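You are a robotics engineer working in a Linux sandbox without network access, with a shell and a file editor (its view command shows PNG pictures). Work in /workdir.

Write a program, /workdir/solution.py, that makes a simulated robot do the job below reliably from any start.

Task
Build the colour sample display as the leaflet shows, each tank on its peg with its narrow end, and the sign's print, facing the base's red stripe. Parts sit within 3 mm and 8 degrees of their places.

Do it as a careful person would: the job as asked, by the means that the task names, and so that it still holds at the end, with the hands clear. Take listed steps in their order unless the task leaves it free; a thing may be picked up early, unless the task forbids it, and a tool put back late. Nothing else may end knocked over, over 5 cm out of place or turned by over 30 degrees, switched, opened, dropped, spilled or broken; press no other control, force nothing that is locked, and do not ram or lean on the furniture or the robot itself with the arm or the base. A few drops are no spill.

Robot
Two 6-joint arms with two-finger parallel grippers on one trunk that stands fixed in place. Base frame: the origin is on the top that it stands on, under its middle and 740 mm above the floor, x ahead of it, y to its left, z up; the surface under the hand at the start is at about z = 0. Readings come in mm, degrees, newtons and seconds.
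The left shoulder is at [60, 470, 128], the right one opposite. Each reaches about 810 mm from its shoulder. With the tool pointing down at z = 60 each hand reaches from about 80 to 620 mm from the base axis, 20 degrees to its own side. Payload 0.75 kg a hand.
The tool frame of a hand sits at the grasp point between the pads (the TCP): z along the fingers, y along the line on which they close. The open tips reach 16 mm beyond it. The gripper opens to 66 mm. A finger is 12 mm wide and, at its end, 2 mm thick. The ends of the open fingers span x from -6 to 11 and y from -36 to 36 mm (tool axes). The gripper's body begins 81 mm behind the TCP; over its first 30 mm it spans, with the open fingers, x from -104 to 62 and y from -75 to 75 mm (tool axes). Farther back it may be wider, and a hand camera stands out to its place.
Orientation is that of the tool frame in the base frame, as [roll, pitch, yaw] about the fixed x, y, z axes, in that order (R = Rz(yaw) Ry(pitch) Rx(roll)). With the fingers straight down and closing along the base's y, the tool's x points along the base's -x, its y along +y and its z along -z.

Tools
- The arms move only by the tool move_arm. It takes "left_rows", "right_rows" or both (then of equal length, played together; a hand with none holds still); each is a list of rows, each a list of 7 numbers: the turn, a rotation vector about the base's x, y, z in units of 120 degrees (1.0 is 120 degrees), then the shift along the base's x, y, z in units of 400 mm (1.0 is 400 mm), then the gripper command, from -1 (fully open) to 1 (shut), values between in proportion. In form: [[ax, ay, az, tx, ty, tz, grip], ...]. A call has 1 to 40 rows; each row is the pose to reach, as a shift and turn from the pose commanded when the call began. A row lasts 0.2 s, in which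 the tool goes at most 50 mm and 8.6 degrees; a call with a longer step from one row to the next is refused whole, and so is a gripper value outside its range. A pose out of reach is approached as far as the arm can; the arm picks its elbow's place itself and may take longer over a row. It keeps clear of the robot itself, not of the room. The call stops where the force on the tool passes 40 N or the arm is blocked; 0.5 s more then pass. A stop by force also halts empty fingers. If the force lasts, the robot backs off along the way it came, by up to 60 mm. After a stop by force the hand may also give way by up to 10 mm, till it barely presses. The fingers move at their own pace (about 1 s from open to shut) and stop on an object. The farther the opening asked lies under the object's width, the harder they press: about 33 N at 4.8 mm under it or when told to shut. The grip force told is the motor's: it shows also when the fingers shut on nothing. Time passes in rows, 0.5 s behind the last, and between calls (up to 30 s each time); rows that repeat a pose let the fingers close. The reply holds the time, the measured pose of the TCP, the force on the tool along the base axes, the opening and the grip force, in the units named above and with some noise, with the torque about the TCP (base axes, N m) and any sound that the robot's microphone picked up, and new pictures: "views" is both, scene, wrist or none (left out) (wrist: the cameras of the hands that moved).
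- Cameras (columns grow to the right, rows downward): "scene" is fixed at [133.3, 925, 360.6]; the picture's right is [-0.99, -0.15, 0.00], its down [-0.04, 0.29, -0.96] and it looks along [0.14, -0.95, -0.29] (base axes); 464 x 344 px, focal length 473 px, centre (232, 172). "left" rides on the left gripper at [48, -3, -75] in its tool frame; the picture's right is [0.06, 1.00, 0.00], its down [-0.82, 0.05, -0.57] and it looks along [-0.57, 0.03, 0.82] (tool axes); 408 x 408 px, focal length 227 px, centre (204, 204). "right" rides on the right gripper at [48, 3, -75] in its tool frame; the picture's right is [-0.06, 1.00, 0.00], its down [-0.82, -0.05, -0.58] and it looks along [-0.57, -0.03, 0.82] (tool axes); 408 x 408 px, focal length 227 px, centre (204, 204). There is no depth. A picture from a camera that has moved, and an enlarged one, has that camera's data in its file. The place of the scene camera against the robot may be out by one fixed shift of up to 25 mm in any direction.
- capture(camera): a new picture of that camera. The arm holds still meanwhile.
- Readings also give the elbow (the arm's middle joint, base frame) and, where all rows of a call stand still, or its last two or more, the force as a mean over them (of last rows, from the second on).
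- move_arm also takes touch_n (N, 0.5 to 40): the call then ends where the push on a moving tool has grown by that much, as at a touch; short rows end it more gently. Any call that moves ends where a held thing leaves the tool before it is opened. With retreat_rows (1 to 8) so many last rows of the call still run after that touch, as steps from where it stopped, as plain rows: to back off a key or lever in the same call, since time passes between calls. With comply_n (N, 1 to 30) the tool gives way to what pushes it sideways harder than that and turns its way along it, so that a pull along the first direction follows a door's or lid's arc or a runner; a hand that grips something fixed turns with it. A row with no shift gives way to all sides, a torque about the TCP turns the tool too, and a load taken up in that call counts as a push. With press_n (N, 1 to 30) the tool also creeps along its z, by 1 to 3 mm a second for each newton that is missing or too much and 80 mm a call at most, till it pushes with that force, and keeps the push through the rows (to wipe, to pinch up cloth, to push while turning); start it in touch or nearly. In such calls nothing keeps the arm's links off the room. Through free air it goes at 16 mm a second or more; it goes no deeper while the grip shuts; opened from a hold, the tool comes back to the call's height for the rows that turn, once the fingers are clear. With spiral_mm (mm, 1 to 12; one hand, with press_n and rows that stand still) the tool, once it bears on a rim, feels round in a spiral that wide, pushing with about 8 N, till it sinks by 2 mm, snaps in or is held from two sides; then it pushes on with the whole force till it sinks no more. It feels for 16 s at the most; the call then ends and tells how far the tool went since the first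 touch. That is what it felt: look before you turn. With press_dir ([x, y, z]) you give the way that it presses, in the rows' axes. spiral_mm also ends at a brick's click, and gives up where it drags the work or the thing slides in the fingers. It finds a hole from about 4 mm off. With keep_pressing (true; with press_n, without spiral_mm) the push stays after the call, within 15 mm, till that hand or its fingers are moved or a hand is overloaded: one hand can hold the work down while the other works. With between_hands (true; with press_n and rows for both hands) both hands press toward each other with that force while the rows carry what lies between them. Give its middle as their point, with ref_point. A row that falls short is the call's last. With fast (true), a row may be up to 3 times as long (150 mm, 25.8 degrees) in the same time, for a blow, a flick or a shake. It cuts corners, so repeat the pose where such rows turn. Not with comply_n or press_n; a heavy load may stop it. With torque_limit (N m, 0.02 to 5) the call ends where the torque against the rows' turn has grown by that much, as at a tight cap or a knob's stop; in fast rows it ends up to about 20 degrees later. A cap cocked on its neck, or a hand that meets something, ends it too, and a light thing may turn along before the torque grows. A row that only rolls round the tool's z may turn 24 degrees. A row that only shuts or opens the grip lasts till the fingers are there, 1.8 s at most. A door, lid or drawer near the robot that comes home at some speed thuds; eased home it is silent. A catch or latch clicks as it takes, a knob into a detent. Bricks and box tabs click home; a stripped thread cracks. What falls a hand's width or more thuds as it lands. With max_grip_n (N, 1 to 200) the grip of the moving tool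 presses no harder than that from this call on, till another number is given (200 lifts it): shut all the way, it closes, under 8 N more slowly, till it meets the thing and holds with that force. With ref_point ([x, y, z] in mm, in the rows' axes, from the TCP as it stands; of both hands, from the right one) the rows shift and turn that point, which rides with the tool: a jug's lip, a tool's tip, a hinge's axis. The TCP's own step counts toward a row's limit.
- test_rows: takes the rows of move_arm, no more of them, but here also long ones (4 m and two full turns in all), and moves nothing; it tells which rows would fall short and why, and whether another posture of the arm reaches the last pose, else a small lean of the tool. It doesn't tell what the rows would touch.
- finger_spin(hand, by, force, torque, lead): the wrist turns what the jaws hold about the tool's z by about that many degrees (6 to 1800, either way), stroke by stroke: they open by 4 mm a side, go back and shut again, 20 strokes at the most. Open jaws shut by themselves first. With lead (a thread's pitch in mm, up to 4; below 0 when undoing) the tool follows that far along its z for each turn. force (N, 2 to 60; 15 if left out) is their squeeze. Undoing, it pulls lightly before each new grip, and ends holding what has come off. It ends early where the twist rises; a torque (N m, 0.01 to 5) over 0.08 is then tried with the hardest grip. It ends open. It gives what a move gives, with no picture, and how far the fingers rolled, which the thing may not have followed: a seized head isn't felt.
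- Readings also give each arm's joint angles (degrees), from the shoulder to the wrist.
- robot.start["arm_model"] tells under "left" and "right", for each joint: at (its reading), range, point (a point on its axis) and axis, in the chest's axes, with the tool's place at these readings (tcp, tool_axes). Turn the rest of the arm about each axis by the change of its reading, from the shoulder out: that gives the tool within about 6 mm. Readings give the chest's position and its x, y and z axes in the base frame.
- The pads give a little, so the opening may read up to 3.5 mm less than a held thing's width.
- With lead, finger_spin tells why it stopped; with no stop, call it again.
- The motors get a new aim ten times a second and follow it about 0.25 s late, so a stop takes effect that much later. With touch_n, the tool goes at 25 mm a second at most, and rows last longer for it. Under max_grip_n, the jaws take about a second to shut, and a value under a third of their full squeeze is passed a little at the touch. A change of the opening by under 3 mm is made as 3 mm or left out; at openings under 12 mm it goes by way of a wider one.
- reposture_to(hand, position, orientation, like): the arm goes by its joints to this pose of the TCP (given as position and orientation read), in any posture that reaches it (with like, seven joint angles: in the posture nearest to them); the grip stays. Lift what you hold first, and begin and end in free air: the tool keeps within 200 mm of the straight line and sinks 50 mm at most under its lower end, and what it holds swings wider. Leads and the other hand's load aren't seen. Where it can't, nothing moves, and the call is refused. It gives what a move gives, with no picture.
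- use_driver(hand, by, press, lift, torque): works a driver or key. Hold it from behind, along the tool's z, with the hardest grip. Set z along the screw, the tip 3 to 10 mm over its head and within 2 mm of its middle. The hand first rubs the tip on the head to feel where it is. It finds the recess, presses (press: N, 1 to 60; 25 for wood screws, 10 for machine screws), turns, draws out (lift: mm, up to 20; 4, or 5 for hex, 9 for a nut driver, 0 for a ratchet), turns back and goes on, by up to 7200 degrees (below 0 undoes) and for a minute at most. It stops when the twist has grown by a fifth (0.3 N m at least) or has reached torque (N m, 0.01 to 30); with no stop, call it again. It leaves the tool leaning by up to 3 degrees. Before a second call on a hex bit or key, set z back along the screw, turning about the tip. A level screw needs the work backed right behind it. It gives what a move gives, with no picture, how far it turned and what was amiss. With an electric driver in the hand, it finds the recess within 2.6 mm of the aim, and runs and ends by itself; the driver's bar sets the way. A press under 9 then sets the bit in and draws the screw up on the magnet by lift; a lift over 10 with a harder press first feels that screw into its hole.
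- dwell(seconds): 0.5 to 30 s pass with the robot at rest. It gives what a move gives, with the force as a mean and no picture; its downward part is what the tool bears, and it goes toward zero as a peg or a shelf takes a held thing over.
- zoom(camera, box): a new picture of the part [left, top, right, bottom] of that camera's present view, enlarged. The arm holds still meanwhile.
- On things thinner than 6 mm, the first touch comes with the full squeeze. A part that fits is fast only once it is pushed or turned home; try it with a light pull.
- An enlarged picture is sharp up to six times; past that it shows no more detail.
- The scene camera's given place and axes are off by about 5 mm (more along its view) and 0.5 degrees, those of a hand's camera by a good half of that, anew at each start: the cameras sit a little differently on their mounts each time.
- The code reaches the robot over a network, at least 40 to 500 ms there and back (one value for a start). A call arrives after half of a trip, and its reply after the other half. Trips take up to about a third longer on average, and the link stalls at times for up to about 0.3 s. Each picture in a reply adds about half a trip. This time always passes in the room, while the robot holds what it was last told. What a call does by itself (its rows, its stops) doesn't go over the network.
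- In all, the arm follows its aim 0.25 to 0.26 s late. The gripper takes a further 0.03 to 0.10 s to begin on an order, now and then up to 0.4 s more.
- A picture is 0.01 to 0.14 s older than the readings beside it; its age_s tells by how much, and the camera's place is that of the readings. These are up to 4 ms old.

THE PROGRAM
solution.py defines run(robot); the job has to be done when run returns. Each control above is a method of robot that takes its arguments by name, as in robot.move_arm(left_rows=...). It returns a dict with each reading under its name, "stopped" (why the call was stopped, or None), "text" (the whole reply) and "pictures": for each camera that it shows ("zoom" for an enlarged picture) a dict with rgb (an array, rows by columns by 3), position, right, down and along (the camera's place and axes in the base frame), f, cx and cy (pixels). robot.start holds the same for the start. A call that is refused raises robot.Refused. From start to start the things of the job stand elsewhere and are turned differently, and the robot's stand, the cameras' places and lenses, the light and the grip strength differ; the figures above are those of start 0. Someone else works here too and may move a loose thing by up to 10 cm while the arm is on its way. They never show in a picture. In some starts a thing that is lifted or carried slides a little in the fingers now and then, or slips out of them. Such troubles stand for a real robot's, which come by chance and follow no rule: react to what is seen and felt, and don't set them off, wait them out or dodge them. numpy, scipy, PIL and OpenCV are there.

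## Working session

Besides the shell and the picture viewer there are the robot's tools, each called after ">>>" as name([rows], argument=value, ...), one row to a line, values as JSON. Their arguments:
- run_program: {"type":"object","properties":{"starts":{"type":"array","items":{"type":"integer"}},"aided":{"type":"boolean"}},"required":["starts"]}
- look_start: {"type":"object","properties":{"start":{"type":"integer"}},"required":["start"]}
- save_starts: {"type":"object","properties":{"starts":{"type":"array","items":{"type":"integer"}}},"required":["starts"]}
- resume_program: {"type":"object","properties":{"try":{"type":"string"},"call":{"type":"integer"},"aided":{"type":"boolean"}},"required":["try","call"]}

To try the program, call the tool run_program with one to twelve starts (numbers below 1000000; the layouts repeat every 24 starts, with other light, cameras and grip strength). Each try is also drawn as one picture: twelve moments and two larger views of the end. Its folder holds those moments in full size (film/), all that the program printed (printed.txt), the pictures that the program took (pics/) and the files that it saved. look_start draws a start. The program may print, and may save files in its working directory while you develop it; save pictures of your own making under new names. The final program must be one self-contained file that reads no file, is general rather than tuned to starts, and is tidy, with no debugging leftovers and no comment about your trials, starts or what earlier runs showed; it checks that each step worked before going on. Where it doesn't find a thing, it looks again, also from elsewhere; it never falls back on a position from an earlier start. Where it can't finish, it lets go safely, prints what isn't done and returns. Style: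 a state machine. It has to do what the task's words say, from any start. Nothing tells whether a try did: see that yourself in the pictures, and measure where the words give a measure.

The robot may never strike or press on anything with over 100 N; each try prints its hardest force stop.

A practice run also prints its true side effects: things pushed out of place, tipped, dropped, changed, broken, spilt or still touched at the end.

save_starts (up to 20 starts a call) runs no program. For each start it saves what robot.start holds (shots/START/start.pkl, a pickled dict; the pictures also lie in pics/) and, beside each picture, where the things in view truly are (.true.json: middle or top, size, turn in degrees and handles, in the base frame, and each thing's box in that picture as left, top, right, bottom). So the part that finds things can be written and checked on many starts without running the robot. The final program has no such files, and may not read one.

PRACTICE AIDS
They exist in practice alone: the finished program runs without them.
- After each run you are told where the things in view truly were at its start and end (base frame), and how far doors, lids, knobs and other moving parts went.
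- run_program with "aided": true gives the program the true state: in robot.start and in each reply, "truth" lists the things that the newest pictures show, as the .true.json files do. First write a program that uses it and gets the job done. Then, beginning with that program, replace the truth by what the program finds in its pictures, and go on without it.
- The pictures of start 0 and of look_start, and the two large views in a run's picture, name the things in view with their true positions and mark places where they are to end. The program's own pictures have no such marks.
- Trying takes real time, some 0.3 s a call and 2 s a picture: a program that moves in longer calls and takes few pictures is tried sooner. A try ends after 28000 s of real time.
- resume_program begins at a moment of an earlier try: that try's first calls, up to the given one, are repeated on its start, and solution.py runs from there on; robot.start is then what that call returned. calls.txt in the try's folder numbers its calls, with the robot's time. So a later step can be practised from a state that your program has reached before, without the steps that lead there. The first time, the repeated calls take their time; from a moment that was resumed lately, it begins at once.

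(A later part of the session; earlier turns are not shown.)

>>> run_program(starts=[216,217,218,219,220,221,222,223,224,225,226,227])

```text
start 216: the program ran to its end; ended at 1171 s after 651 calls; force stops 0; side effects: none; picture: runs/033_start216/film.png
truly, at the start (base frame, mm): black display base middle [227.0, 12.0, 10.0], turned -170.0 degrees; stepped side panel middle [333.0, 395.0, 64.0], turned -98.0 degrees; stepped side panel middle [339.0, 440.0, 64.0], turned -98.0 degrees; pegged shelf middle [261.0, 238.0, 20.0], turned 4.0 degrees; pegged shelf middle [279.0, -164.0, 23.0], turned 9.0 degrees; red sample tank middle [427.0, -39.0, 13.0], turned -91.0 degrees; orange sample tank middle [364.0, -290.0, 13.0], turned 129.0 degrees; yellow sample tank middle [571.0, -222.0, 13.0], turned -38.0 degrees; green sample tank middle [207.0, -266.0, 13.0], turned -85.0 degrees; purple sample tank middle [284.0, -338.0, 13.0], turned -86.0 degrees; black sample tank middle [418.0, -429.0, 13.0], turned 107.0 degrees; white sample tank middle [457.0, -351.0, 13.0], turned -11.0 degrees; teal header sign middle [317.0, 352.0, 40.0], turned -8.0 degrees; shelf rest middle [279.0, -164.0, 8.0], turned 9.0 degrees; shelf rest middle [377.0, 231.0, 8.0], turned -19.0 degrees; sample display leaflet middle [607.0, 50.0, 133.0], turned -93.0 degrees
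truly, at the end (base frame, mm): black display base middle [227.0, 12.0, 10.0], turned -170.0 degrees; stepped side panel middle [340.0, 24.0, 66.0], turned -170.0 degrees; stepped side panel middle [116.0, -17.0, 66.0], turned -170.0 degrees; pegged shelf middle [220.0, 47.0, 57.0], turned -170.0 degrees; pegged shelf middle [232.0, -15.0, 95.0], turned -170.0 degrees; red sample tank middle [299.0, 62.0, 69.0], turned -170.0 degrees; orange sample tank middle [246.0, 52.0, 69.0], turned -170.0 degrees; yellow sample tank middle [193.0, 42.0, 69.0], turned -171.0 degrees; green sample tank middle [140.0, 33.0, 69.0], turned -169.0 degrees; blue sample tank middle [311.0, 0.0, 107.0], turned -169.0 degrees; purple sample tank middle [258.0, -10.0, 107.0], turned -170.0 degrees; black sample tank middle [206.0, -19.0, 107.0], turned -169.0 degrees; white sample tank middle [152.0, -29.0, 107.0], turned -170.0 degrees; teal header sign middle [239.0, -57.0, 132.0], turned -170.0 degrees; teal vinyl stripe middle [352.0, 536.0, 70.0], turned -180.0 degrees; slotted rack middle [323.0, 396.0, 9.0], turned -98.0 degrees

start 217: the program ran to its end; ended at 1027 s after 612 calls; force stops 0; side effects: none; picture: runs/033_start217/film.png
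truly, at the start (base frame, mm): black display base middle [311.0, 57.0, 10.0], turned -82.0 degrees; stepped side panel middle [299.0, 362.0, 64.0], turned -85.0 degrees; stepped side panel middle [295.0, 407.0, 64.0], turned -85.0 degrees; pegged shelf middle [504.0, 122.0, 15.0], turned -92.0 degrees; pegged shelf middle [400.0, -178.0, 23.0], turned 1.0 degrees; red sample tank middle [236.0, -157.0, 13.0], turned 168.0 degrees; orange sample tank middle [210.0, -284.0, 13.0], turned -86.0 degrees; yellow sample tank middle [436.0, -480.0, 13.0], turned -110.0 degrees; green sample tank middle [286.0, -262.0, 13.0], turned 1.0 degrees; blue sample tank middle [395.0, -307.0, 13.0], turned 97.0 degrees; purple sample tank middle [144.0, -362.0, 13.0], turned -54.0 degrees; black sample tank middle [356.0, -395.0, 13.0], turned 10.0 degrees; white sample tank middle [492.0, -269.0, 13.0], turned -101.0 degrees; teal header sign middle [294.0, 317.0, 40.0], turned 5.0 degrees; shelf rest middle [395.0, 248.0, 8.0], turned 3.0 degrees; shelf rest middle [400.0, -178.0, 8.0], turned 1.0 degrees
truly, at the end (base frame, mm): black display base middle [311.0, 57.0, 10.0], turned -82.0 degrees; stepped side panel middle [304.0, 171.0, 66.0], turned -82.0 degrees; stepped side panel middle [337.0, -55.0, 66.0], turned -82.0 degrees; pegged shelf middle [340.0, 61.0, 95.0], turned -82.0 degrees; pegged shelf middle [276.0, 52.0, 57.0], turned -82.0 degrees; red sample tank middle [265.0, 132.0, 69.0], turned -82.0 degrees; orange sample tank middle [272.0, 78.0, 69.0], turned -81.0 degrees; yellow sample tank middle [280.0, 25.0, 69.0], turned -81.0 degrees; green sample tank middle [289.0, -28.0, 69.0], turned -83.0 degrees; blue sample tank middle [328.0, 141.0, 107.0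], turned -82.0 degrees; purple sample tank middle [335.0, 88.0, 107.0], turned -82.0 degrees; black sample tank middle [344.0, 34.0, 107.0], turned -82.0 degrees; white sample tank middle [352.0, -19.0, 107.0], turned -82.0 degrees; teal header sign middle [381.0, 67.0, 132.0], turned -82.0 degrees; teal vinyl stripe middle [402.0, 536.0, 70.0], turned -180.0 degrees; slotted rack middle [290.0, 362.0, 9.0], turned -85.0 degrees

start 218: the program ran to its end; ended at 1081 s after 596 calls; force stops 0; side effects: none; picture: runs/033_start218/film.png
truly, at the start (base frame, mm): black display base middle [326.0, -72.0, 10.0], turned -91.0 degrees; stepped side panel middle [296.0, 325.0, 64.0], turned -88.0 degrees; stepped side panel middle [294.0, 370.0, 64.0], turned -88.0 degrees; pegged shelf middle [197.0, 168.0, 23.0], turned 169.0 degrees; pegged shelf middle [124.0, -271.0, 16.0], turned 2.0 degrees; red sample tank middle [462.0, -432.0, 13.0], turned 77.0 degrees; orange sample tank middle [466.0, -131.0, 13.0], turned -70.0 degrees; yellow sample tank middle [303.0, -398.0, 13.0], turned 50.0 degrees; green sample tank middle [495.0, -568.0, 13.0], turned -91.0 degrees; blue sample tank middle [615.0, -353.0, 13.0], turned -20.0 degrees; purple sample tank middle [472.0, -260.0, 13.0], turned -173.0 degrees; black sample tank middle [562.0, -452.0, 13.0], turned 118.0 degrees; white sample tank middle [486.0, -341.0, 13.0], turned -170.0 degrees; teal header sign middle [289.0, 280.0, 40.0], turned 2.0 degrees; shelf rest middle [265.0, 170.0, 8.0], turned -2.0 degrees; shelf rest middle [305.0, -266.0, 8.0], turned -3.0 degrees
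truly, at the end (base frame, mm): black display base middle [326.0, -72.0, 10.0], turned -91.0 degrees; stepped side panel middle [338.0, 42.0, 66.0], turned -91.0 degrees; stepped side panel middle [334.0, -186.0, 66.0], turned -91.0 degrees; pegged shelf middle [291.0, -71.0, 57.0], turned -91.0 degrees; pegged shelf middle [355.0, -73.0, 95.0], turned 89.0 degrees; red sample tank middle [293.0, 10.0, 69.0], turned -89.0 degrees; orange sample tank middle [291.0, -45.0, 69.0], turned -90.0 degrees; yellow sample tank middle [290.0, -98.0, 69.0], turned -91.0 degrees; green sample tank middle [289.0, -153.0, 69.0], turned -91.0 degrees; blue sample tank middle [357.0, 9.0, 107.0], turned -91.0 degrees; purple sample tank middle [355.0, -45.0, 107.0], turned -91.0 degrees; black sample tank middle [355.0, -99.0, 107.0], turned -89.0 degrees; white sample tank middle [354.0, -153.0, 107.0], turned -91.0 degrees; teal header sign middle [397.0, -75.0, 132.0], turned -91.0 degrees; teal vinyl stripe middle [402.0, 436.0, 70.0], turned -180.0 degrees; short black film piece middle [380.0, 512.0, 70.0], turned -180.0 degrees

start 219: the program ran to its end; ended at 922 s after 602 calls; force stops 0; side effects: none; picture: runs/033_start219/film.png
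truly, at the start (base frame, mm): black display base middle [277.0, -36.0, 10.0], turned 4.0 degrees; stepped side panel middle [325.0, 347.0, 64.0], turned -94.0 degrees; stepped side panel middle [328.0, 391.0, 64.0], turned -94.0 degrees; pegged shelf middle [380.0, 159.0, 23.0], turned -9.0 degrees; pegged shelf middle [330.0, -247.0, 23.0], turned 9.0 degrees; red sample tank middle [403.0, -363.0, 13.0], turned -17.0 degrees; orange sample tank middle [389.0, -471.0, 13.0], turned 126.0 degrees; yellow sample tank middle [597.0, -302.0, 13.0], turned -153.0 degrees; green sample tank middle [235.0, -352.0, 13.0], turned 47.0 degrees; blue sample tank middle [500.0, -387.0, 13.0], turned 151.0 degrees; purple sample tank middle [515.0, -141.0, 13.0], turned -126.0 degrees; black sample tank middle [218.0, -438.0, 13.0], turned 179.0 degrees; white sample tank middle [485.0, -6.0, 13.0], turned -7.0 degrees; teal header sign middle [313.0, 302.0, 40.0], turned -4.0 degrees; shelf rest middle [380.0, 159.0, 8.0], turned -9.0 degrees; shelf rest middle [330.0, -247.0, 8.0], turned 9.0 degrees
truly, at the end (base frame, mm): black display base middle [277.0, -36.0, 10.0], turned 4.0 degrees; stepped side panel middle [163.0, -35.0, 66.0], turned 4.0 degrees; stepped side panel middle [391.0, -19.0, 66.0], turned 4.0 degrees; pegged shelf middle [276.0, -8.0, 95.0], turned -176.0 degrees; pegged shelf middle [280.0, -71.0, 57.0], turned -176.0 degrees; orange sample tank middle [253.0, -73.0, 69.0], turned 3.0 degrees; yellow sample tank middle [307.0, -69.0, 69.0], turned 4.0 degrees; green sample tank middle [361.0, -65.0, 69.0], turned 5.0 degrees; purple sample tank middle [248.0, -10.0, 107.0], turned 5.0 degrees; black sample tank middle [302.0, -6.0, 107.0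], turned 4.0 degrees; white sample tank middle [356.0, -2.0, 107.0], turned 4.0 degrees; teal header sign middle [273.0, 34.0, 132.0], turned 4.0 degrees; short black film piece middle [380.0, 562.0, 70.0], turned -180.0 degrees; slotted rack middle [314.0, 347.0, 9.0], turned -94.0 degrees; shelf rest middle [330.0, -247.0, 8.0], turned 9.0 degrees; orange felt squeegee middle [279.0, 580.0, 5.0], turned -86.0 degrees

start 220: the program ran to its end; ended at 1087 s after 586 calls; force stops 0; side effects: none; picture: runs/033_start220/film.png
truly, at the start (base frame, mm): black display base middle [298.0, -23.0, 10.0], turned -83.0 degrees; stepped side panel middle [329.0, 344.0, 64.0], turned -87.0 degrees; stepped side panel middle [327.0, 389.0, 64.0], turned -87.0 degrees; pegged shelf middle [413.0, 225.0, 23.0], turned 4.0 degrees; pegged shelf middle [391.0, -226.0, 23.0], turned 2.0 degrees; red sample tank middle [509.0, -420.0, 13.0], turned -90.0 degrees; orange sample tank middle [435.0, -331.0, 13.0], turned -73.0 degrees; yellow sample tank middle [301.0, -492.0, 13.0], turned -167.0 degrees; green sample tank middle [275.0, -311.0, 13.0], turned -57.0 degrees; blue sample tank middle [353.0, -393.0, 13.0], turned -22.0 degrees; purple sample tank middle [565.0, -361.0, 13.0], turned -84.0 degrees; white sample tank middle [468.0, -113.0, 13.0], turned -130.0 degrees; teal header sign middle [322.0, 299.0, 40.0], turned 3.0 degrees; shelf rest middle [367.0, 228.0, 8.0], turned -12.0 degrees; shelf rest middle [391.0, -226.0, 8.0], turned 2.0 degrees; slotted rack middle [320.0, 344.0, 9.0], turned -87.0 degrees
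truly, at the end (base frame, mm): black display base middle [298.0, -23.0, 10.0], turned -83.0 degrees; stepped side panel middle [294.0, 92.0, 66.0], turned -83.0 degrees; stepped side panel middle [320.0, -135.0, 66.0], turned -83.0 degrees; pegged shelf middle [326.0, -20.0, 95.0], turned 96.0 degrees; pegged shelf middle [262.0, -27.0, 57.0], turned 97.0 degrees; red sample tank middle [253.0, 53.0, 69.0], turned -85.0 degrees; orange sample tank middle [259.0, 0.0, 69.0], turned -83.0 degrees; yellow sample tank middle [265.0, -54.0, 69.0], turned -83.0 degrees; green sample tank middle [271.0, -107.0, 69.0], turned -83.0 degrees; blue sample tank middle [317.0, 60.0, 107.0], turned -84.0 degrees; purple sample tank middle [323.0, 7.0, 107.0], turned -83.0 degrees; black sample tank middle [329.0, -47.0, 107.0], turned -83.0 degrees; white sample tank middle [335.0, -100.0, 107.0], turned -83.0 degrees; teal header sign middle [367.0, -15.0, 132.0], turned -83.0 degrees; teal vinyl stripe middle [402.0, 486.0, 70.0], turned -180.0 degrees; short black film piece middle [380.0, 562.0, 70.0], turned -180.0 degrees

start 221: the program ran to its end; ended at 1701 s after 956 calls; force stops 0; side effects: none; picture: runs/033_start221/film.png
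truly, at the start (base frame, mm): black display base middle [304.0, 12.0, 10.0], turned 178.0 degrees; stepped side panel middle [461.0, 352.0, 64.0], turned -102.0 degrees; stepped side panel middle [471.0, 396.0, 64.0], turned -102.0 degrees; pegged shelf middle [376.0, 170.0, 23.0], turned 2.0 degrees; pegged shelf middle [248.0, -176.0, 7.0], turned -163.0 degrees; red sample tank middle [499.0, -142.0, 13.0], turned 159.0 degrees; orange sample tank middle [438.0, -378.0, 13.0], turned -66.0 degrees; yellow sample tank middle [582.0, -477.0, 13.0], turned 27.0 degrees; green sample tank middle [529.0, -393.0, 13.0], turned 63.0 degrees; blue sample tank middle [448.0, -285.0, 13.0], turned 85.0 degrees; purple sample tank middle [572.0, -284.0, 13.0], turned -118.0 degrees; black sample tank middle [198.0, -412.0, 13.0], turned 35.0 degrees; white sample tank middle [231.0, -327.0, 13.0], turned -123.0 degrees; teal header sign middle [443.0, 310.0, 40.0], turned -12.0 degrees; shelf rest middle [376.0, 170.0, 8.0], turned 2.0 degrees; shelf rest middle [376.0, -214.0, 8.0], turned -3.0 degrees
truly, at the end (base frame, mm): black display base middle [304.0, 12.0, 10.0], turned 178.0 degrees; stepped side panel middle [417.0, -1.0, 66.0], turned 178.0 degrees; stepped side panel middle [190.0, 7.0, 66.0], turned 178.0 degrees; pegged shelf middle [305.0, 48.0, 57.0], turned 178.0 degrees; pegged shelf middle [303.0, -15.0, 95.0], turned -2.0 degrees; red sample tank middle [386.0, 45.0, 69.0], turned 178.0 degrees; orange sample tank middle [331.0, 47.0, 69.0], turned 178.0 degrees; yellow sample tank middle [278.0, 49.0, 69.0], turned 178.0 degrees; green sample tank middle [224.0, 52.0, 69.0], turned 179.0 degrees; blue sample tank middle [385.0, -18.0, 107.0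], turned 178.0 degrees; purple sample tank middle [572.0, -284.0, 13.0], turned -118.0 degrees; black sample tank middle [277.0, -14.0, 107.0], turned 178.0 degrees; white sample tank middle [222.0, -12.0, 107.0], turned 177.0 degrees; teal header sign middle [302.0, -58.0, 132.0], turned 178.0 degrees; teal vinyl stripe middle [402.0, 486.0, 70.0], turned -180.0 degrees; short black film piece middle [380.0, 562.0, 70.0], turned -180.0 degrees
Not done: purple tank, it was not found.

start 222: the program ran to its end; ended at 1164 s after 628 calls; force stops 0; side effects: none; picture: runs/033_start222/film.png
truly, at the start (base frame, mm): black display base middle [271.0, 43.0, 10.0], turned 168.0 degrees; stepped side panel middle [341.0, 355.0, 64.0], turned -74.0 degrees; stepped side panel middle [329.0, 398.0, 64.0], turned -74.0 degrees; pegged shelf middle [377.0, 225.0, 23.0], turned -7.0 degrees; pegged shelf middle [277.0, -129.0, 17.0], turned -179.0 degrees; red sample tank middle [359.0, -441.0, 13.0], turned 4.0 degrees; orange sample tank middle [316.0, -305.0, 13.0], turned -180.0 degrees; yellow sample tank middle [664.0, -272.0, 13.0], turned -105.0 degrees; green sample tank middle [215.0, -264.0, 13.0], turned -149.0 degrees; blue sample tank middle [20.0, -305.0, 13.0], turned 22.0 degrees; purple sample tank middle [483.0, -250.0, 13.0], turned -76.0 degrees; black sample tank middle [363.0, -226.0, 13.0], turned -92.0 degrees; white sample tank middle [427.0, -348.0, 13.0], turned 72.0 degrees; teal header sign middle [345.0, 309.0, 40.0], turned 16.0 degrees; shelf rest middle [356.0, -153.0, 8.0], turned 9.0 degrees; shelf rest middle [364.0, 221.0, 8.0], turned 16.0 degrees
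truly, at the end (base frame, mm): black display base middle [271.0, 43.0, 10.0], turned 168.0 degrees; stepped side panel middle [381.0, 12.0, 66.0], turned 168.0 degrees; stepped side panel middle [158.0, 58.0, 66.0], turned 168.0 degrees; pegged shelf middle [265.0, 17.0, 95.0], turned 168.0 degrees; pegged shelf middle [278.0, 79.0, 57.0], turned 168.0 degrees; red sample tank middle [358.0, 62.0, 69.0], turned 168.0 degrees; orange sample tank middle [305.0, 74.0, 69.0], turned 168.0 degrees; yellow sample tank middle [251.0, 84.0, 69.0], turned 168.0 degrees; blue sample tank middle [344.0, 0.0, 107.0], turned 168.0 degrees; purple sample tank middle [291.0, 11.0, 107.0], turned 168.0 degrees; black sample tank middle [238.0, 22.0, 107.0], turned 168.0 degrees; white sample tank middle [185.0, 33.0, 107.0], turned 168.0 degrees; teal header sign middle [258.0, -25.0, 132.0], turned 168.0 degrees; slotted rack middle [332.0, 353.0, 9.0], turned -74.0 degrees; shelf rest middle [364.0, 221.0, 8.0], turned 16.0 degrees; shelf rest middle [356.0, -154.0, 8.0], turned 9.0 degrees

start 223: the program ran to its end; ended at 1201 s after 657 calls; force stops 0; side effects: none; picture: runs/033_start223/film.png
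truly, at the start (base frame, mm): black display base middle [271.0, 36.0, 10.0], turned -87.0 degrees; stepped side panel middle [442.0, 393.0, 64.0], turned -86.0 degrees; stepped side panel middle [439.0, 437.0, 64.0], turned -86.0 degrees; pegged shelf middle [277.0, 243.0, 23.0], turned 1.0 degrees; pegged shelf middle [192.0, -170.0, 23.0], turned -7.0 degrees; red sample tank middle [376.0, -386.0, 13.0], turned 160.0 degrees; orange sample tank middle [610.0, -207.0, 13.0], turned 12.0 degrees; yellow sample tank middle [514.0, -234.0, 13.0], turned -60.0 degrees; green sample tank middle [140.0, -320.0, 13.0], turned -100.0 degrees; blue sample tank middle [415.0, -8.0, 13.0], turned -97.0 degrees; purple sample tank middle [527.0, -377.0, 13.0], turned 81.0 degrees; black sample tank middle [225.0, -402.0, 13.0], turned 105.0 degrees; white sample tank middle [390.0, -278.0, 13.0], turned -70.0 degrees; teal header sign middle [437.0, 347.0, 40.0], turned 4.0 degrees; shelf rest middle [277.0, 243.0, 8.0], turned 1.0 degrees; shelf rest middle [234.0, -187.0, 8.0], turned -5.0 degrees
truly, at the end (base frame, mm): black display base middle [271.0, 36.0, 10.0], turned -87.0 degrees; stepped side panel middle [274.0, 150.0, 66.0], turned -87.0 degrees; stepped side panel middle [287.0, -77.0, 66.0], turned -87.0 degrees; pegged shelf middle [235.0, 34.0, 57.0], turned 93.0 degrees; pegged shelf middle [300.0, 37.0, 95.0], turned -86.0 degrees; red sample tank middle [231.0, 114.0, 69.0], turned -85.0 degrees; orange sample tank middle [234.0, 60.0, 69.0], turned -86.0 degrees; yellow sample tank middle [237.0, 7.0, 69.0], turned -87.0 degrees; green sample tank middle [240.0, -48.0, 69.0], turned -87.0 degrees; blue sample tank middle [295.0, 118.0, 107.0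], turned -86.0 degrees; purple sample tank middle [298.0, 64.0, 107.0], turned -87.0 degrees; black sample tank middle [301.0, 10.0, 107.0], turned -86.0 degrees; white sample tank middle [305.0, -44.0, 107.0], turned -87.0 degrees; teal header sign middle [342.0, 39.0, 132.0], turned -87.0 degrees; teal vinyl stripe middle [352.0, 536.0, 70.0], turned -180.0 degrees; short black film piece middle [330.0, 612.0, 70.0], turned -180.0 degrees

start 224: the program ran to its end; ended at 1125 s after 681 calls; force stops 0; side effects: none; picture: runs/033_start224/film.png
truly, at the start (base frame, mm): black display base middle [256.0, 36.0, 10.0], turned -149.0 degrees; stepped side panel middle [357.0, 396.0, 64.0], turned -83.0 degrees; stepped side panel middle [351.0, 441.0, 64.0], turned -83.0 degrees; pegged shelf middle [310.0, 213.0, 16.0], turned 178.0 degrees; pegged shelf middle [407.0, -174.0, 23.0], turned 2.0 degrees; red sample tank middle [191.0, -364.0, 13.0], turned 151.0 degrees; orange sample tank middle [626.0, -257.0, 13.0], turned -17.0 degrees; yellow sample tank middle [490.0, -27.0, 13.0], turned -32.0 degrees; green sample tank middle [324.0, -277.0, 13.0], turned 138.0 degrees; blue sample tank middle [113.0, -247.0, 13.0], turned 167.0 degrees; purple sample tank middle [400.0, -341.0, 13.0], turned -117.0 degrees; black sample tank middle [196.0, -450.0, 13.0], turned 162.0 degrees; white sample tank middle [448.0, -434.0, 13.0], turned -75.0 degrees; teal header sign middle [353.0, 350.0, 40.0], turned 7.0 degrees; short black film piece middle [380.0, 612.0, 70.0], turned -180.0 degrees; long black film piece middle [434.0, 693.0, 70.0], turned -180.0 degrees
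truly, at the end (base frame, mm): black display base middle [256.0, 36.0, 10.0], turned -149.0 degrees; stepped side panel middle [358.0, 87.0, 66.0], turned -149.0 degrees; stepped side panel middle [163.0, -32.0, 66.0], turned -149.0 degrees; pegged shelf middle [271.0, 12.0, 95.0], turned 31.0 degrees; pegged shelf middle [238.0, 66.0, 57.0], turned -149.0 degrees; red sample tank middle [307.0, 108.0, 69.0], turned -147.0 degrees; orange sample tank middle [261.0, 80.0, 69.0], turned -149.0 degrees; yellow sample tank middle [215.0, 52.0, 69.0], turned -149.0 degrees; green sample tank middle [169.0, 24.0, 69.0], turned -149.0 degrees; blue sample tank middle [340.0, 54.0, 107.0], turned -149.0 degrees; purple sample tank middle [294.0, 27.0, 107.0], turned -148.0 degrees; black sample tank middle [247.0, -2.0, 107.0], turned -148.0 degrees; white sample tank middle [202.0, -30.0, 107.0], turned -148.0 degrees; teal header sign middle [292.0, -25.0, 132.0], turned -149.0 degrees; teal vinyl stripe middle [402.0, 536.0, 70.0], turned -180.0 degrees; slotted rack middle [346.0, 395.0, 9.0], turned -82.0 degrees

start 225: the program ran to its end; ended at 1150 s after 667 calls; force stops 0; side effects: none; picture: runs/033_start225/film.png
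truly, at the start (base frame, mm): black display base middle [273.0, 15.0, 10.0], turned 165.0 degrees; stepped side panel middle [451.0, 401.0, 64.0], turned -98.0 degrees; stepped side panel middle [458.0, 446.0, 64.0], turned -98.0 degrees; pegged shelf middle [428.0, 187.0, 23.0], turned -3.0 degrees; pegged shelf middle [262.0, -172.0, 23.0], turned 4.0 degrees; red sample tank middle [465.0, -376.0, 13.0], turned -110.0 degrees; orange sample tank middle [446.0, -311.0, 13.0], turned -126.0 degrees; yellow sample tank middle [523.0, -264.0, 13.0], turned 153.0 degrees; green sample tank middle [291.0, -423.0, 13.0], turned -10.0 degrees; blue sample tank middle [363.0, -273.0, 13.0], turned -153.0 degrees; purple sample tank middle [619.0, -260.0, 13.0], turned -128.0 degrees; white sample tank middle [486.0, -108.0, 13.0], turned 35.0 degrees; teal header sign middle [436.0, 358.0, 40.0], turned -8.0 degrees; shelf rest middle [385.0, 201.0, 8.0], turned -11.0 degrees; shelf rest middle [352.0, -173.0, 8.0], turned 3.0 degrees; sample display leaflet middle [669.0, 40.0, 133.0], turned -90.0 degrees
truly, at the end (base frame, mm): black display base middle [273.0, 15.0, 10.0], turned 165.0 degrees; stepped side panel middle [381.0, -23.0, 66.0], turned 165.0 degrees; stepped side panel middle [160.0, 35.0, 66.0], turned 165.0 degrees; pegged shelf middle [282.0, 50.0, 57.0], turned 165.0 degrees; pegged shelf middle [266.0, -13.0, 95.0], turned 165.0 degrees; red sample tank middle [360.0, 29.0, 69.0], turned 165.0 degrees; orange sample tank middle [308.0, 43.0, 69.0], turned 165.0 degrees; yellow sample tank middle [256.0, 57.0, 69.0], turned 164.0 degrees; green sample tank middle [203.0, 71.0, 69.0], turned 165.0 degrees; blue sample tank middle [344.0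, -34.0, 107.0], turned 165.0 degrees; purple sample tank middle [292.0, -20.0, 107.0], turned 167.0 degrees; black sample tank middle [240.0, -6.0, 107.0], turned 164.0 degrees; white sample tank middle [187.0, 8.0, 107.0], turned 165.0 degrees; teal header sign middle [255.0, -53.0, 132.0], turned 165.0 degrees; teal vinyl stripe middle [402.0, 536.0, 70.0], turned -180.0 degrees; slotted rack middle [442.0, 402.0, 9.0], turned -98.0 degrees

start 226: the program ran to its end; ended at 1322 s after 655 calls; force stops 0; side effects: none; picture: runs/033_start226/film.png
truly, at the start (base frame, mm): black display base middle [416.0, -7.0, 10.0], turned -77.0 degrees; stepped side panel middle [388.0, 354.0, 64.0], turned -76.0 degrees; stepped side panel middle [377.0, 397.0, 64.0], turned -76.0 degrees; pegged shelf middle [374.0, 206.0, 23.0], turned -4.0 degrees; pegged shelf middle [373.0, -235.0, 23.0], turned 3.0 degrees; red sample tank middle [278.0, -324.0, 13.0], turned 41.0 degrees; orange sample tank middle [466.0, -338.0, 13.0], turned 179.0 degrees; yellow sample tank middle [543.0, -486.0, 13.0], turned -143.0 degrees; green sample tank middle [190.0, -170.0, 13.0], turned -168.0 degrees; blue sample tank middle [411.0, -409.0, 13.0], turned 27.0 degrees; purple sample tank middle [569.0, -298.0, 13.0], turned 97.0 degrees; black sample tank middle [204.0, -420.0, 13.0], turned 163.0 degrees; white sample tank middle [200.0, -65.0, 13.0], turned -70.0 degrees; teal header sign middle [391.0, 308.0, 40.0], turned 14.0 degrees; shelf rest middle [373.0, -235.0, 8.0], turned 3.0 degrees; sample display leaflet middle [659.0, 9.0, 133.0], turned -93.0 degrees
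truly, at the end (base frame, mm): black display base middle [417.0, -6.0, 10.0], turned -76.0 degrees; stepped side panel middle [399.0, 107.0, 66.0], turned -76.0 degrees; stepped side panel middle [453.0, -115.0, 66.0], turned -76.0 degrees; pegged shelf middle [444.0, 0.0, 95.0], turned -76.0 degrees; pegged shelf middle [382.0, -15.0, 57.0], turned -76.0 degrees; red sample tank middle [364.0, 64.0, 69.0], turned -75.0 degrees; orange sample tank middle [376.0, 11.0, 69.0], turned -76.0 degrees; yellow sample tank middle [389.0, -41.0, 69.0], turned -76.0 degrees; green sample tank middle [402.0, -93.0, 69.0], turned -76.0 degrees; blue sample tank middle [426.0, 79.0, 107.0], turned -74.0 degrees; purple sample tank middle [438.0, 26.0, 107.0], turned -77.0 degrees; black sample tank middle [451.0, -26.0, 107.0], turned -77.0 degrees; white sample tank middle [464.0, -79.0, 107.0], turned -77.0 degrees; teal header sign middle [485.0, 10.0, 132.0], turned -76.0 degrees; teal vinyl stripe middle [402.0, 486.0, 70.0], turned -180.0 degrees; short black film piece middle [380.0, 562.0, 70.0], turned -180.0 degrees

start 227: the program ran to its end; ended at 1026 s after 607 calls; force stops 0; side effects: none; picture: runs/033_start227/film.png
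truly, at the start (base frame, mm): black display base middle [216.0, -6.0, 10.0], turned 105.0 degrees; stepped side panel middle [471.0, 362.0, 64.0], turned -97.0 degrees; stepped side panel middle [477.0, 407.0, 64.0], turned -97.0 degrees; pegged shelf middle [383.0, 233.0, 23.0], turned -1.0 degrees; pegged shelf middle [430.0, -51.0, 7.0], turned -91.0 degrees; orange sample tank middle [226.0, -280.0, 13.0], turned 139.0 degrees; yellow sample tank middle [491.0, -489.0, 13.0], turned -46.0 degrees; green sample tank middle [350.0, -514.0, 13.0], turned 22.0 degrees; blue sample tank middle [547.0, -252.0, 13.0], turned 88.0 degrees; purple sample tank middle [351.0, -370.0, 13.0], turned -85.0 degrees; black sample tank middle [320.0, -297.0, 13.0], turned 108.0 degrees; white sample tank middle [597.0, -354.0, 13.0], turned -137.0 degrees; teal header sign middle [457.0, 319.0, 40.0], turned -7.0 degrees; shelf rest middle [380.0, -220.0, 8.0], turned 0.0 degrees; shelf rest middle [383.0, 233.0, 8.0], turned -1.0 degrees; sample display leaflet middle [646.0, 17.0, 133.0], turned -89.0 degrees
truly, at the end (base frame, mm): black display base middle [216.0, -5.0, 10.0], turned 105.0 degrees; stepped side panel middle [236.0, -118.0, 66.0], turned 105.0 degrees; stepped side panel middle [179.0, 103.0, 66.0], turned 105.0 degrees; pegged shelf middle [251.0, 4.0, 57.0], turned -75.0 degrees; pegged shelf middle [189.0, -13.0, 95.0], turned -75.0 degrees; red sample tank middle [272.0, -74.0, 69.0], turned 105.0 degrees; orange sample tank middle [258.0, -22.0, 69.0], turned 104.0 degrees; yellow sample tank middle [245.0, 30.0, 69.0], turned 105.0 degrees; green sample tank middle [231.0, 82.0, 69.0], turned 105.0 degrees; purple sample tank middle [196.0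, -39.0, 107.0], turned 107.0 degrees; black sample tank middle [182.0, 13.0, 107.0], turned 104.0 degrees; white sample tank middle [169.0, 65.0, 107.0], turned 104.0 degrees; teal header sign middle [148.0, -21.0, 132.0], turned 105.0 degrees; short black film piece middle [380.0, 562.0, 70.0], turned -180.0 degrees; orange felt squeegee middle [280.0, 580.0, 5.0], turned -86.0 degrees; slotted rack middle [462.0, 363.0, 9.0], turned -97.0 degrees
```

```bash
cd /workdir; cat runs/033_start221/printed.txt; ls runs/033_start221/ runs/033_start221/pics | head -30; ls runs/033_start221/pics | wc -l; cat src/e_find.py
```

```text
Not done: purple tank, it was not found.
runs/033_start221/:
calls.txt
film
film.png
pics
printed.txt
solution.py

runs/033_start221/pics:
000_left.json
000_left.png
000_right.json
000_right.png
000_scene.json
000_scene.png
002_left.json
002_left.png
005_left.json
005_left.png
008_left.json
008_left.png
011_left.json
011_left.png
013_left.json
013_left.png
016_left.json
016_left.png
018_right.json
018_right.png
021_right.json
494


# ----------------------------------------------------------------------------------------------
# Finding things by their colour. Hues are log(red/green) and log(blue/green), relative to the table's wood.
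# ----------------------------------------------------------------------------------------------
HUES = {'wood': (0.02, -0.03), 'grey': (-0.15, 0.27), 'blue': (-0.40, 0.80), 'purple': (0.25, 0.85),
        'red': (0.85, 0.33), 'orange': (0.52, -0.38), 'yellow': (0.05, -0.85), 'green': (-0.78, -0.17),
        'teal': (-0.90, 0.32)}
SHADES = {'black': (-9, -0.35), 'white': (-0.3, 9), 'pale': (-0.6, 9)}


def tones(rgb):
    logs = np.log(cv2.GaussianBlur(rgb.astype(np.float32), (0, 0), 1) + 8)
    return np.dstack([logs[..., 0] - logs[..., 1], logs[..., 2] - logs[..., 1], logs.mean(2)])


def wood_tone(views):
    """How the table looks to the camera that took these views."""
    pixels = np.vstack([tones(view.rgb)[::3, ::3][view.blind[::3, ::3] == 0] for view in views])
    wood = np.median(pixels[abs(pixels[:, 0] - pixels[:, 1] - 0.55) < 0.33], axis=0)
    for _ in range(3):
        wood = np.median(pixels[np.linalg.norm(pixels[:, :2] - wood[:2], axis=1) < 0.12], axis=0)
    return wood


def coloured(view, colour):
    """The view's pixels of that colour."""
    if view.hues is None:
        tone = tones(view.rgb) - view.arm.wood
        hues = np.array(list(HUES.values()), np.float32)
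        likeness = np.clip(tone[..., :2], (-0.9, -0.75), 0.9) @ hues.T - (hues ** 2).sum(1) / 2
        view.hues, view.shade = likeness.argmax(2).astype(np.uint8), tone[..., 2]
    if colour == 'printed':
        return ~coloured(view, 'wood')
    if colour in SHADES:
        return coloured(view, 'grey') & (view.shade > SHADES[colour][0]) & (view.shade < SHADES[colour][1])
    return view.hues == list(HUES).index(colour)


def lying(shape, *turns):
    """The poses in which the shape, so turned, rests on the table with its middle over the origin."""
    return [pose(-R @ shape.middle * (1, 1, 0) - (shape.corners @ R[2]).min() * Z, R) for R in turns]


def probes(shape, section, step, count=40):
    """Points on the shape and just round it, in the plane of its broadest section."""
    steps = np.arange(-70, 71) * step
    points = apply(section, grid(steps, steps, [0]))
    solid = (shape.distances(points) < 0).reshape(len(steps), -1).astype(np.uint8)
    order = np.random.default_rng(0).permutation(len(points))
    inward, outward = (cv2.distanceTransform(mask, cv2.DIST_L2, 3).ravel()[order] for mask in (solid, 1 - solid))
    points = points[order]
    return (np.vstack([points[inward > 3.5][:15], points[(inward > 1.5) & (inward < 3.5)][:count - 15]]),
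            points[(outward > 2) & (outward < 4.5)][:count])


class Kind:
    """How a shape is found: its probes, the poses in which it may rest, and how far off a find may be."""
    sure = 0.86

    def __init__(self, shape, inside_and_around, rests, turn, shift, two_ways=False, area=TABLE):
        self.shape, (self.inside, self.around), self.rests = shape, inside_and_around, np.array(rests)
        self.turn, self.shift = np.broadcast_to(turn, 3), np.broadcast_to(shift, 3)
        self.two_ways, self.area = two_ways, area

    def spread(self, T):
        return play(T, self.turn, self.shift, pose(apply(T, self.shape.middle), level(T)))

    def ways_round(self, T):
        """T, and T turned round if the colour's patch doesn't tell the two apart."""
        middle = pose(apply(T, self.inside.mean(0)))
        return [T, middle @ HALF_TURN @ inv(middle) @ T][:1 + self.two_ways]

    def upsets(self, T):
        """Other ways up in which the shape may lie about there after a fall."""
        return []

    def merit(self, fit):
        return fit.score


class ShelfKind(Kind):
    """The plain underside fits the pegged face as well, so both ways up are always tried."""
    sure = np.inf

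    def upsets(self, T):
        return [T @ pose(-6 * Z, rx(180))]

    def merit(self, fit):
        return fit.score + 40 * (tilt_of(fit.T) < 90)


class TankKind(Kind):
    """A tank is hunted as if it stood. It may also lie on its side or its back, with its narrow end dipping."""

    def spread(self, T):
        if tilt_of(T) < 45:
            return super().spread(T)
        return play(T, (4, 10, 12), (4, 4, 0.8), pose(apply(T, TANK.middle), level(T)))

    def upsets(self, T):
        rests = lying(TANK, np.eye(3), *(rx(8) @ ry(side * roll) for roll in (102, 132, 165) for side in (-1, 1)))
        return [P @ rest for P in self.ways_round(pose(apply(T, TANK.middle) * (1, 1, 0), level(T))) for rest in rests]

    def merit(self, fit):
        return fit.quality + 0.04 * (tilt_of(fit.T) < 45)


def hunt(views, kind, colour, things, rng):
    """Poses at which the kind covers pixels of the colour and no more, as (contrast, pose)."""
    area, maps = kind.area, []
    for view in views:
        mine = coloured(view, colour)
        hidden = view.mask([solid for thing in things for solid in thing.solids()])
        alike = view.mask([solid for thing in things for solid in thing.solids(colour)])
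        unknown = (view.blind | cv2.dilate(alike, np.ones((5, 5), np.uint8)) | hidden & ~mine) > 0
        mine = cv2.morphologyEx((mine & ~unknown).astype(np.uint8), cv2.MORPH_OPEN, np.ones((2, 2), np.uint8))
        pixels = np.argwhere(mine)[:, ::-1]
        spots, rays = view.on_plane(pixels, 20), unit(view.rays(pixels))
        rays = rays[((spots[:, :2] > area[0]) & (spots[:, :2] < area[1])).all(1) & (rays[:, 2] < -0.5)]
        if len(rays) > 12:
            layers = cv2.GaussianBlur(np.dstack([mine, ~unknown]).astype(np.float32), (0, 0), 1.2)
            layers[[0, -1]] = layers[:, [0, -1]] = 0
            maps.append((view, layers, np.c_[np.broadcast_to(view.eye, rays.shape), rays]))
    if not maps:
        return []
    seeds = np.vstack([seeds for _, _, seeds in maps])

    def contrast(poses):
        points = apply(poses, np.vstack([kind.inside, kind.around])).astype(np.float32)
        sums = 0
        for view, layers, _ in maps:
            local = (points - view.eye.astype(np.float32)) @ view.T[:3, :3].astype(np.float32)
            scale = np.float32(view.f) / np.maximum(local[..., 2], 1)
            u, v = (local[..., k] * scale + np.float32(view.centre[k]) for k in range(2))
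            sums = sums + cv2.remap(layers, u, v, cv2.INTER_LINEAR)
        inside, around = (part.mean(1) for part in np.split(sums, [len(kind.inside)], 1))
        return inside[:, 0] / (inside[:, 1] + 0.25) - around[:, 0] / (around[:, 1] + 0.05)

    def leaders(poses, count):
        poses = poses[((poses[:, :2, 3] > area[0]) & (poses[:, :2, 3] < area[1])).all(1)]
        poses, chosen = poses[np.argsort(-contrast(poses))] if len(poses) else poses, []
        while len(poses) and len(chosen) < count:
            chosen.append(poses[0])
            alike = (poses[:, :3, :3] * poses[0, :3, :3]).sum((1, 2)) > 1 + 2 * np.cos(30 * RAD)
            poses = poses[~alike | (np.linalg.norm(poses[:, :3, 3] - poses[0, :3, 3], axis=1) > 0.4 * size)]
        return np.array(chosen).reshape(-1, 4, 4)

    count, size, middle = 4000, norm(kind.shape.box[0] - kind.shape.middle), pose(kind.shape.middle)
    poses = pose(R=rz(rng.uniform(-180, 180, count))) @ rng.choice(kind.rests, count)
    points = np.einsum('nij,nj->ni', poses[:, :3], np.c_[rng.choice(kind.inside, count), np.ones(count)])
    eyes, rays = np.split(rng.choice(seeds, count), 2, 1)
    poses = shifted(poses, eyes + rays * (points - eyes)[:, 2:] / rays[:, 2:] - points)
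    reach = np.r_[[6 * kind.turn[:2].min()] * 2, 60, size, size, 4 * kind.shift[2]]
    for step in np.geomspace(0.3, 0.02, 10):
        best = leaders(poses, 12)
        poses = np.repeat(best @ middle, 50, 0)
        jitter = step * reach * rng.standard_normal((len(poses), 6)) * rng.random((len(poses), 1))
        poses = np.vstack([best, nudge(poses, jitter) @ inv(middle)])
    poses = leaders(poses, 6)
    return list(zip(contrast(poses), poses)) if len(poses) else []


def on_leaflet(xs, ups):
    return apply(pose((0, 1, 2), rx(55)), grid(xs, ups, [0]))


def stock_kind(shape):
    """The parts in the rack are found together, by the sign's colour."""
    return Kind(shape, [apply(IN_RACK[2], points) for points in probes(SIGN, pose(R=rx(90)), 2.5)],
                [pose(RACK_TOP * Z)], (0.5, 0.5, 2), (6, 6, 1), True)


STRIPE = rectangle(0, -78.6, 0.5, 129, 6)
KINDS = {kind.shape: kind for kind in (
    Kind(BASE, probes(BASE, pose(-5 * Z), 3), [pose(BASE_TOP * Z)], (0.2, 0.2, 3), (6, 6, 0.7), True),
    Kind(LEAFLET, (on_leaflet((-198, -180, -90, 0, 90, 180, 198), (12, 35, 80, 150)), np.vstack([
        on_leaflet((-226, 226), (0, 15, 30, 50, 75)), grid(range(-200, 201, 40), [-13], [0])])),
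        [pose((0, -95, 0))], (0.5, 0.2, 4), (12, 9, 1.5), area=np.array([(400, -300), (800, 300)])),
    ShelfKind(SHELF, probes(SHELF, pose(-3 * Z), 2.5),
              [pose(6 * Z), pose(22 * Z), pose(15 * Z, ry(5)), pose(20 * Z, rx(17))], (7, 3, 2), (5, 4, 4)),
    Kind(PANEL, probes(PANEL, pose(R=ry(90)), 2, 120), lying(PANEL, *ry([-90, -78, 78, 90]))
         + [shifted(T, RACK_TOP * Z) for T in lying(PANEL, *ry([-90, -57, -38, -22, 22, 38, 57, 90]))], 6, 6),
    Kind(SIGN, probes(SIGN, pose(R=rx(90)), 2), lying(SIGN, rx(90), rx(-90)), 3, 4),
    TankKind(TANK, probes(TANK, pose(11 * Z), 1.6), [np.eye(4)], (0.3, 0.3, 10), (4, 4, 0.25), True))}
```

```bash
cd /workdir; cat src/h_scout.py
```

```text
# ----------------------------------------------------------------------------------------------
# Scouting: surveying the table, and finding and measuring the things on it
# ----------------------------------------------------------------------------------------------
SPOTS = grid(np.arange(0, 800, 30), np.arange(-690, 470, 30), [15])
PRINTED_BAND = grid(range(-90, 91, 3), [0], range(38, 62, 3))


class Scout:
    """Takes the pictures of the table. views holds those of the survey. Once wary, it reckons with fallen things."""

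    def __init__(self, cell):
        self.cell = cell
        self.views, self.plain, self.looked_last, self.wary = [], None, None, False

    def explore(self, arm, worth):
        """Looks over the spots that are worth most, and marks down those that were seen."""
        def seen(camera):
            ways = SPOTS - camera.eye
            ranges = np.linalg.norm(ways, axis=1)
            return camera.sees(SPOTS, 10) * np.clip(2.4 * -ways[:, 2] / ranges - 1.1, 0, 1) * (ranges < 650)

        cell = self.cell
        arm.set_opening(MAX_OPENING)
        worth *= cell.walls.shape.distances(apply(inv(cell.walls.T), SPOTS)) > -110 * (cell.rack.T is None)
        near = worth * (np.linalg.norm(SPOTS - arm.shoulder, axis=1) < 720) + 1e-9
        qs = cell.viewpoints(arm, cell.rng.choice(SPOTS, 200, p=near / near.sum()), (330, 520), 70)
        view = cell.look_from_best(arm, qs, lambda camera: seen(camera) @ worth)
        if view is not None:
            worth *= 1 - 0.8 * seen(view) * unhidden(SPOTS + 15 * Z, view.eye, cell.bodies())
        return view

    def survey(self, arm, count):
        """Looks over the arm's own side of the table, and learns how its camera sees the wood."""
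        worth = np.clip(1 - arm.side * SPOTS[:, 1] / 120, 0, 1)
        self.views += [view for view in (self.explore(arm, worth) for _ in range(count)) if view is not None]
        arm.wood = wood_tone([view for view in self.views if view.arm is arm] or [self.cell.look(arm)])

    # Calibrating
    def sight_base(self, view):
        """The base's fit in this one view, without any knowledge of its place; None if it doesn't show."""
        fits = []
        for contrast, T in hunt([view], KINDS[BASE], 'black', [], self.cell.rng)[:2]:
            for guess in (T, T @ HALF_TURN):
                stripe = apply(guess, grid(range(-110, 111, 20), range(-95, -60, 4), [0]))
                if contrast > 0.3 and share_of(view, 'red', stripe) > 0.12:
                    fits.append(locate([view], BASE, guess, play(guess, (2.5, 2.5, 4), 9)))
        best = max(fits, key=lambda fit: fit.score, default=None)
        return best if best is not None and best.quality > 0.65 and best.found > 80 else None

    def first_sighting(self):
        """A calibration begun from the survey's sights of the base; None if there are none."""
        fits = {view: fit for view in self.views for fit in [self.sight_base(view)] if fit is not None}
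        if not fits:
            return None
        calibration = Calibration(self.cell.arms, on_table(max(fits.values(), key=lambda fit: fit.score).T))
        for view, fit in fits.items():
            calibration.add(view, fit)
        calibration.solve()
        return calibration

    def sight_again(self, view, calibration):
        """Looks for the base where the calibration has it, and anywhere else if it doesn't show well there."""
        view.follow_calibration()
        spread = 1.3 * np.linalg.cholesky(calibration.doubt(view.arm, view.q[None])[0]).T
        fits = [locate([view], BASE, calibration.base(), spread)]
        if fits[0].quality < 0.8 and view not in calibration.sightings:
            fits.append(self.sight_base(view))
        for fit in fits:
            if fit is not None and fit.quality > 0.65:
                calibration.add(view, fit)

    def calibrate(self, arm, calibration, count):
        """Adds sightings from the postures that tell most, till so many agree. False if they won't."""
        def worth(camera):
            covariance = expected_covariance(camera, BASE, base, []) + SIGHTING_NOISE
            whole = camera.sees(apply(base, KINDS[BASE].inside)).mean()
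            return whole * np.linalg.slogdet(np.eye(6) + np.linalg.solve(covariance, doubts[bytes(camera.q)]))[1]

        for turn in range(1, 3 * count):
            base = calibration.base()
            qs = self.cell.viewpoints(arm, base[None, :3, 3], (235, 380), 60)
            doubts = dict(zip(map(bytes, qs), calibration.doubt(arm, qs))) if len(qs) else {}
            view = self.cell.look_from_best(arm, qs, worth)
            if view is not None:
                self.sight_again(view, calibration)
                calibration.solve()
            if turn % 4 == 0:
                for view in [view for view in calibration.sightings if view.arm is arm]:
                    self.sight_again(view, calibration)
                calibration.solve()
            if turn >= count and calibration.agreement(arm) >= count:
                return True
        return False

    # What the survey shows
    def measure_walls(self):
        """Puts the walls where the table's wood ends."""
        def end(ends, lines):
            for reach, points in zip(ends, lines):
                wood = np.concatenate([colour_at(view, 'wood', points) for view in self.views])
                if wood.sum() < 0.5 * len(wood) + 2:
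                    break
            return reach

        xs, ys = np.arange(740, 801, 10), np.arange(-585, -700, -10)
        self.cell.walls.T = pose((end(xs, [grid([x], range(-560, -380, 15), [0]) for x in xs]) - 5,
                                  end(ys, [grid(range(200, 700, 30), [y], [0]) for y in ys]) + 5, 0))

    def bare(self, points):
        """Which of these points are over plain wood."""
        size = np.ptp(TABLE, axis=0) // 5
        if self.plain is None:
            squares = grid(*(np.arange(low, high, 5) + 2.5 for low, high in TABLE.T), [0])
            votes = np.zeros(len(squares))
            for view in self.views:
                seen = np.flatnonzero(view.sees(squares) & (unit(view.eye - squares)[:, 2] > 0.65))
                seen = seen[unhidden(squares[seen] + Z, view.eye, self.cell.bodies())]
                u, v = view.project(squares[seen]).round().astype(int).T
                smooth = view.edge_distances()[1][:, v, u].min(0) > 8
                votes[seen] += np.where(coloured(view, 'wood')[v, u] & smooth, 1, -2)
            self.plain = cv2.erode((votes > 0).reshape(size).astype(np.uint8), np.ones((3, 3), np.uint8))
        i, j = np.moveaxis(np.clip((points[..., :2] - TABLE[0]) // 5, 0, size - 1).astype(int), -1, 0)
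        return self.plain[i, j] > 0

    # Finding things
    def identify(self, thing, views, decoys=()):
        """The likeliest pose at which the views show the thing's colour in its shape, or None."""
        cell, kind, fits = self.cell, thing.kind, []
        bodies = cell.bodies(thing)
        finds = hunt(views, kind, thing.colour, cell.known(thing) + list(decoys), cell.rng)
        for contrast, T in finds[:4]:
            if contrast > max(0.15, 0.6 * finds[0][0]) and not any(quality > 0.68 for _, quality, _ in fits):
                clearest = sorted(views, key=lambda view: -clarity(view, kind, T, bodies))[:3]
                for guess in kind.ways_round(T):
                    fit = locate(clearest, kind.shape, guess, kind.spread(guess), bodies, 0.68)
                    fits.append((contrast, fit.quality - sunk(kind, fit.T, bodies), fit.T))
        fits = [(contrast + quality, T) for contrast, quality, T in fits
                if quality > 0.45 or self.wary and contrast > 0.5]
        return max(fits, key=lambda fit: fit[0], default=(0, None))[1]

    def recognise(self, thing, view, guesses, spread, fallen=False):
        """Whether the view shows the thing at about one of the guesses. If so, its pose is brought up to date."""
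        def fits(poses):
            return [locate([view], thing.shape, T, spread(T), bodies, 0.75) for T in poses]

        kind, bodies = thing.kind, self.cell.bodies(thing)
        best = max(fits(guesses), key=lambda fit: fit.score)
        for _ in range(2 * fallen):
            if best.quality > kind.sure or not shows_colour(view, thing, best.T, bodies):
                break
            before, best = best, max([best] + fits(kind.upsets(best.T)), key=kind.merit)
            if best is before:
                break
        least = 0.67 if fallen and thing.shape in (PANEL, SHELF, SIGN) else 0.55
        if best.quality < least or best.found < 20 or not shows_colour(view, thing, best.T, bodies):
            return False
        thing.T = best.T
        return True

    def look_closely(self, arm, thing):
        """A view from where the arm's camera best shows how the thing lies, or None if it can't get there."""
        def worth(camera):
            share = (camera.sees(inside) & unhidden(inside, camera.eye, bodies)).mean()
            return share ** 2 / (0.7 + pose_error(camera, shape, T, bodies, apply(T, shape.box)))

        cell, (shape, T) = self.cell, thing.body
        inside, bodies, size = apply(T, thing.kind.inside), cell.bodies(thing), norm(shape.box[0] - shape.middle)
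        arm.set_opening(MAX_OPENING)
        qs = cell.viewpoints(arm, apply(T, [shape.middle]), (150 + 0.5 * size, 350 + 0.5 * size), 40)
        return cell.look_from_best(arm, qs, worth, round_about(thing, 25))

    def inspect(self, thing):
        """A close look at where the thing should be. Returns whether it is there, and the arm that looked."""
        for arm in self.cell.free_arms(apply(thing.T, thing.shape.middle)):
            view = self.look_closely(arm, thing)
            if view is not None:
                self.looked_last = arm
                there = self.recognise(thing, view, thing.kind.ways_round(thing.T), thing.kind.spread, self.wary)
                if there and thing.shape is SIGN:
                    thing.T = print_side_right(view, thing.T)
                return there, arm
        return False, None

    def find(self, thing):
        """Makes sure where the thing is: looks where it was, else round there, else all over the table."""
        cell, misses, decoys = self.cell, [], {}
        worth = np.ones(len(SPOTS))
        for T in (thing.T, thing.near):
            if T is not None:
                worth += 10 * np.exp(-(np.linalg.norm((SPOTS - T[:3, 3])[:, :2], axis=1) / 170) ** 2)
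        for turn in range(20):
            view = None
            if thing.T is not None:
                there, arm = self.inspect(thing)
                if there:
                    return True
                middle = apply(thing.T, thing.shape.middle)
                if any(norm(middle - miss) < 35 for miss in misses):
                    decoys[turn] = Thing('decoy', thing.shape, 'printed', thing.T)
                misses += [middle] * (turn > 0)
                thing.T, view = None, arm and cell.look(arm)
            if view is None:
                spot = cell.rng.choice(SPOTS, p=worth ** 2 / (worth ** 2).sum())
                view = self.explore(cell.free_arms(spot)[0], worth)
            if view is not None:
                thing.T = self.identify(thing, [view], [decoys[since] for since in decoys if since > turn - 7])
        thing.T = None
        return False

    def find_rack(self):
        """Finds the rack by the parts that stand in it."""
        cell, racked = self.cell, self.cell.racked.items()
        stock = Thing('stock', Group([(part.shape, P) for part, P in racked]), 'teal', cell.rack.T)
        stock.kind = stock_kind(stock.shape)
        for thing in [cell.rack, *cell.racked]:
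            thing.T = None
        if stock.T is None:
            stock.T = self.identify(stock, self.views)
        cell.rack.T = stock.T
        if self.find(stock):
            for part, P in racked:
                part.T = stock.T @ P
        cell.rack.T = stock.T
        return stock.T is not None


def on_table(T):
    """The base's pose T, set level on the table."""
    return pose(T[:3, 3] * (1, 1, 0) + BASE_TOP * Z, rz(yaw_of(T)))


def round_about(thing, margin):
    shape, T = thing.body
    return apply(T, shape.box + margin * np.sign(shape.box - shape.middle))


def clarity(camera, kind, T, bodies):
    """How much of the shape the camera has in view, and how near and how squarely."""
    points = apply(T, kind.inside)
    way = camera.eye - points.mean(0)
    share = (camera.sees(points) & unhidden(points, camera.eye, bodies)).mean()
    return share ** 2 * way[2] / norm(way) ** 2


def sunk(kind, T, bodies):
    """The share of the shape that would be inside the table or the bodies."""
    points = apply(T, kind.inside)
    return (np.min([points[:, 2]] + [shape.distances(apply(inv(P), points)) for shape, P in bodies], 0) < -2.5).mean()


def colour_at(view, colour, points):
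    """For those of the points that are in view, whether they have this colour."""
    u, v = view.project(points[view.sees(points)]).round().astype(int).T
    return coloured(view, colour)[v, u]


def share_of(view, colour, points):
    marks = colour_at(view, colour, points)
    return marks.sum() / (len(marks) + 1)


def shows_colour(view, thing, T, bodies):
    """Whether the thing's colour is there. The shade of flat parts goes with the angle, and the sign's hue as well."""
    points = apply(T, thing.kind.inside)
    points = points[view.sees(points)]
    marks = unhidden(points, view.eye, bodies)
    if thing.shape in (TANK, PANEL, SHELF):
        marks &= colour_at(view, thing.colour if thing.shape is TANK else 'grey', points)
    return marks.sum() > 0.35 * (len(marks) + 1)


def print_side_right(view, T):
    """The sign's pose T, turned round if the face in view belies where its print is."""
    way = unit(view.eye - T[:3, 3]) @ -T[:3, 1]
    band = colour_at(view, 'teal', apply(T, PRINTED_BAND))
    if abs(way) > 0.3 and len(band) > 150 and (band.mean() > 0.97 if way > 0 else band.mean() < 0.8):
        return T @ HALF_TURN
    return T


def expected_covariance(camera, shape, T, others):
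    """How well a picture from this camera would give the shape's pose."""
    points, normals = outline(camera, shape, T, others, 6)
    J = np.einsum('ni,nij->nj', normals, camera.jacobian(apply(T, points), T[:3, 3]))
    return np.linalg.inv(J.T @ J + 0.01 * np.eye(6))


def pose_error(camera, shape, T, others, points, axes=np.eye(3)):
    """By about how many mm along the axes a picture from this camera would misplace these points of the shape."""
    J = np.concatenate([np.cross(points[:, None] - T[:3, 3], axes) * RAD, np.tile(axes, (len(points), 1, 1))], 2)
    return np.sqrt(np.einsum('nij,jk,nik', J, expected_covariance(camera, shape, T, others), J) / len(points))
```

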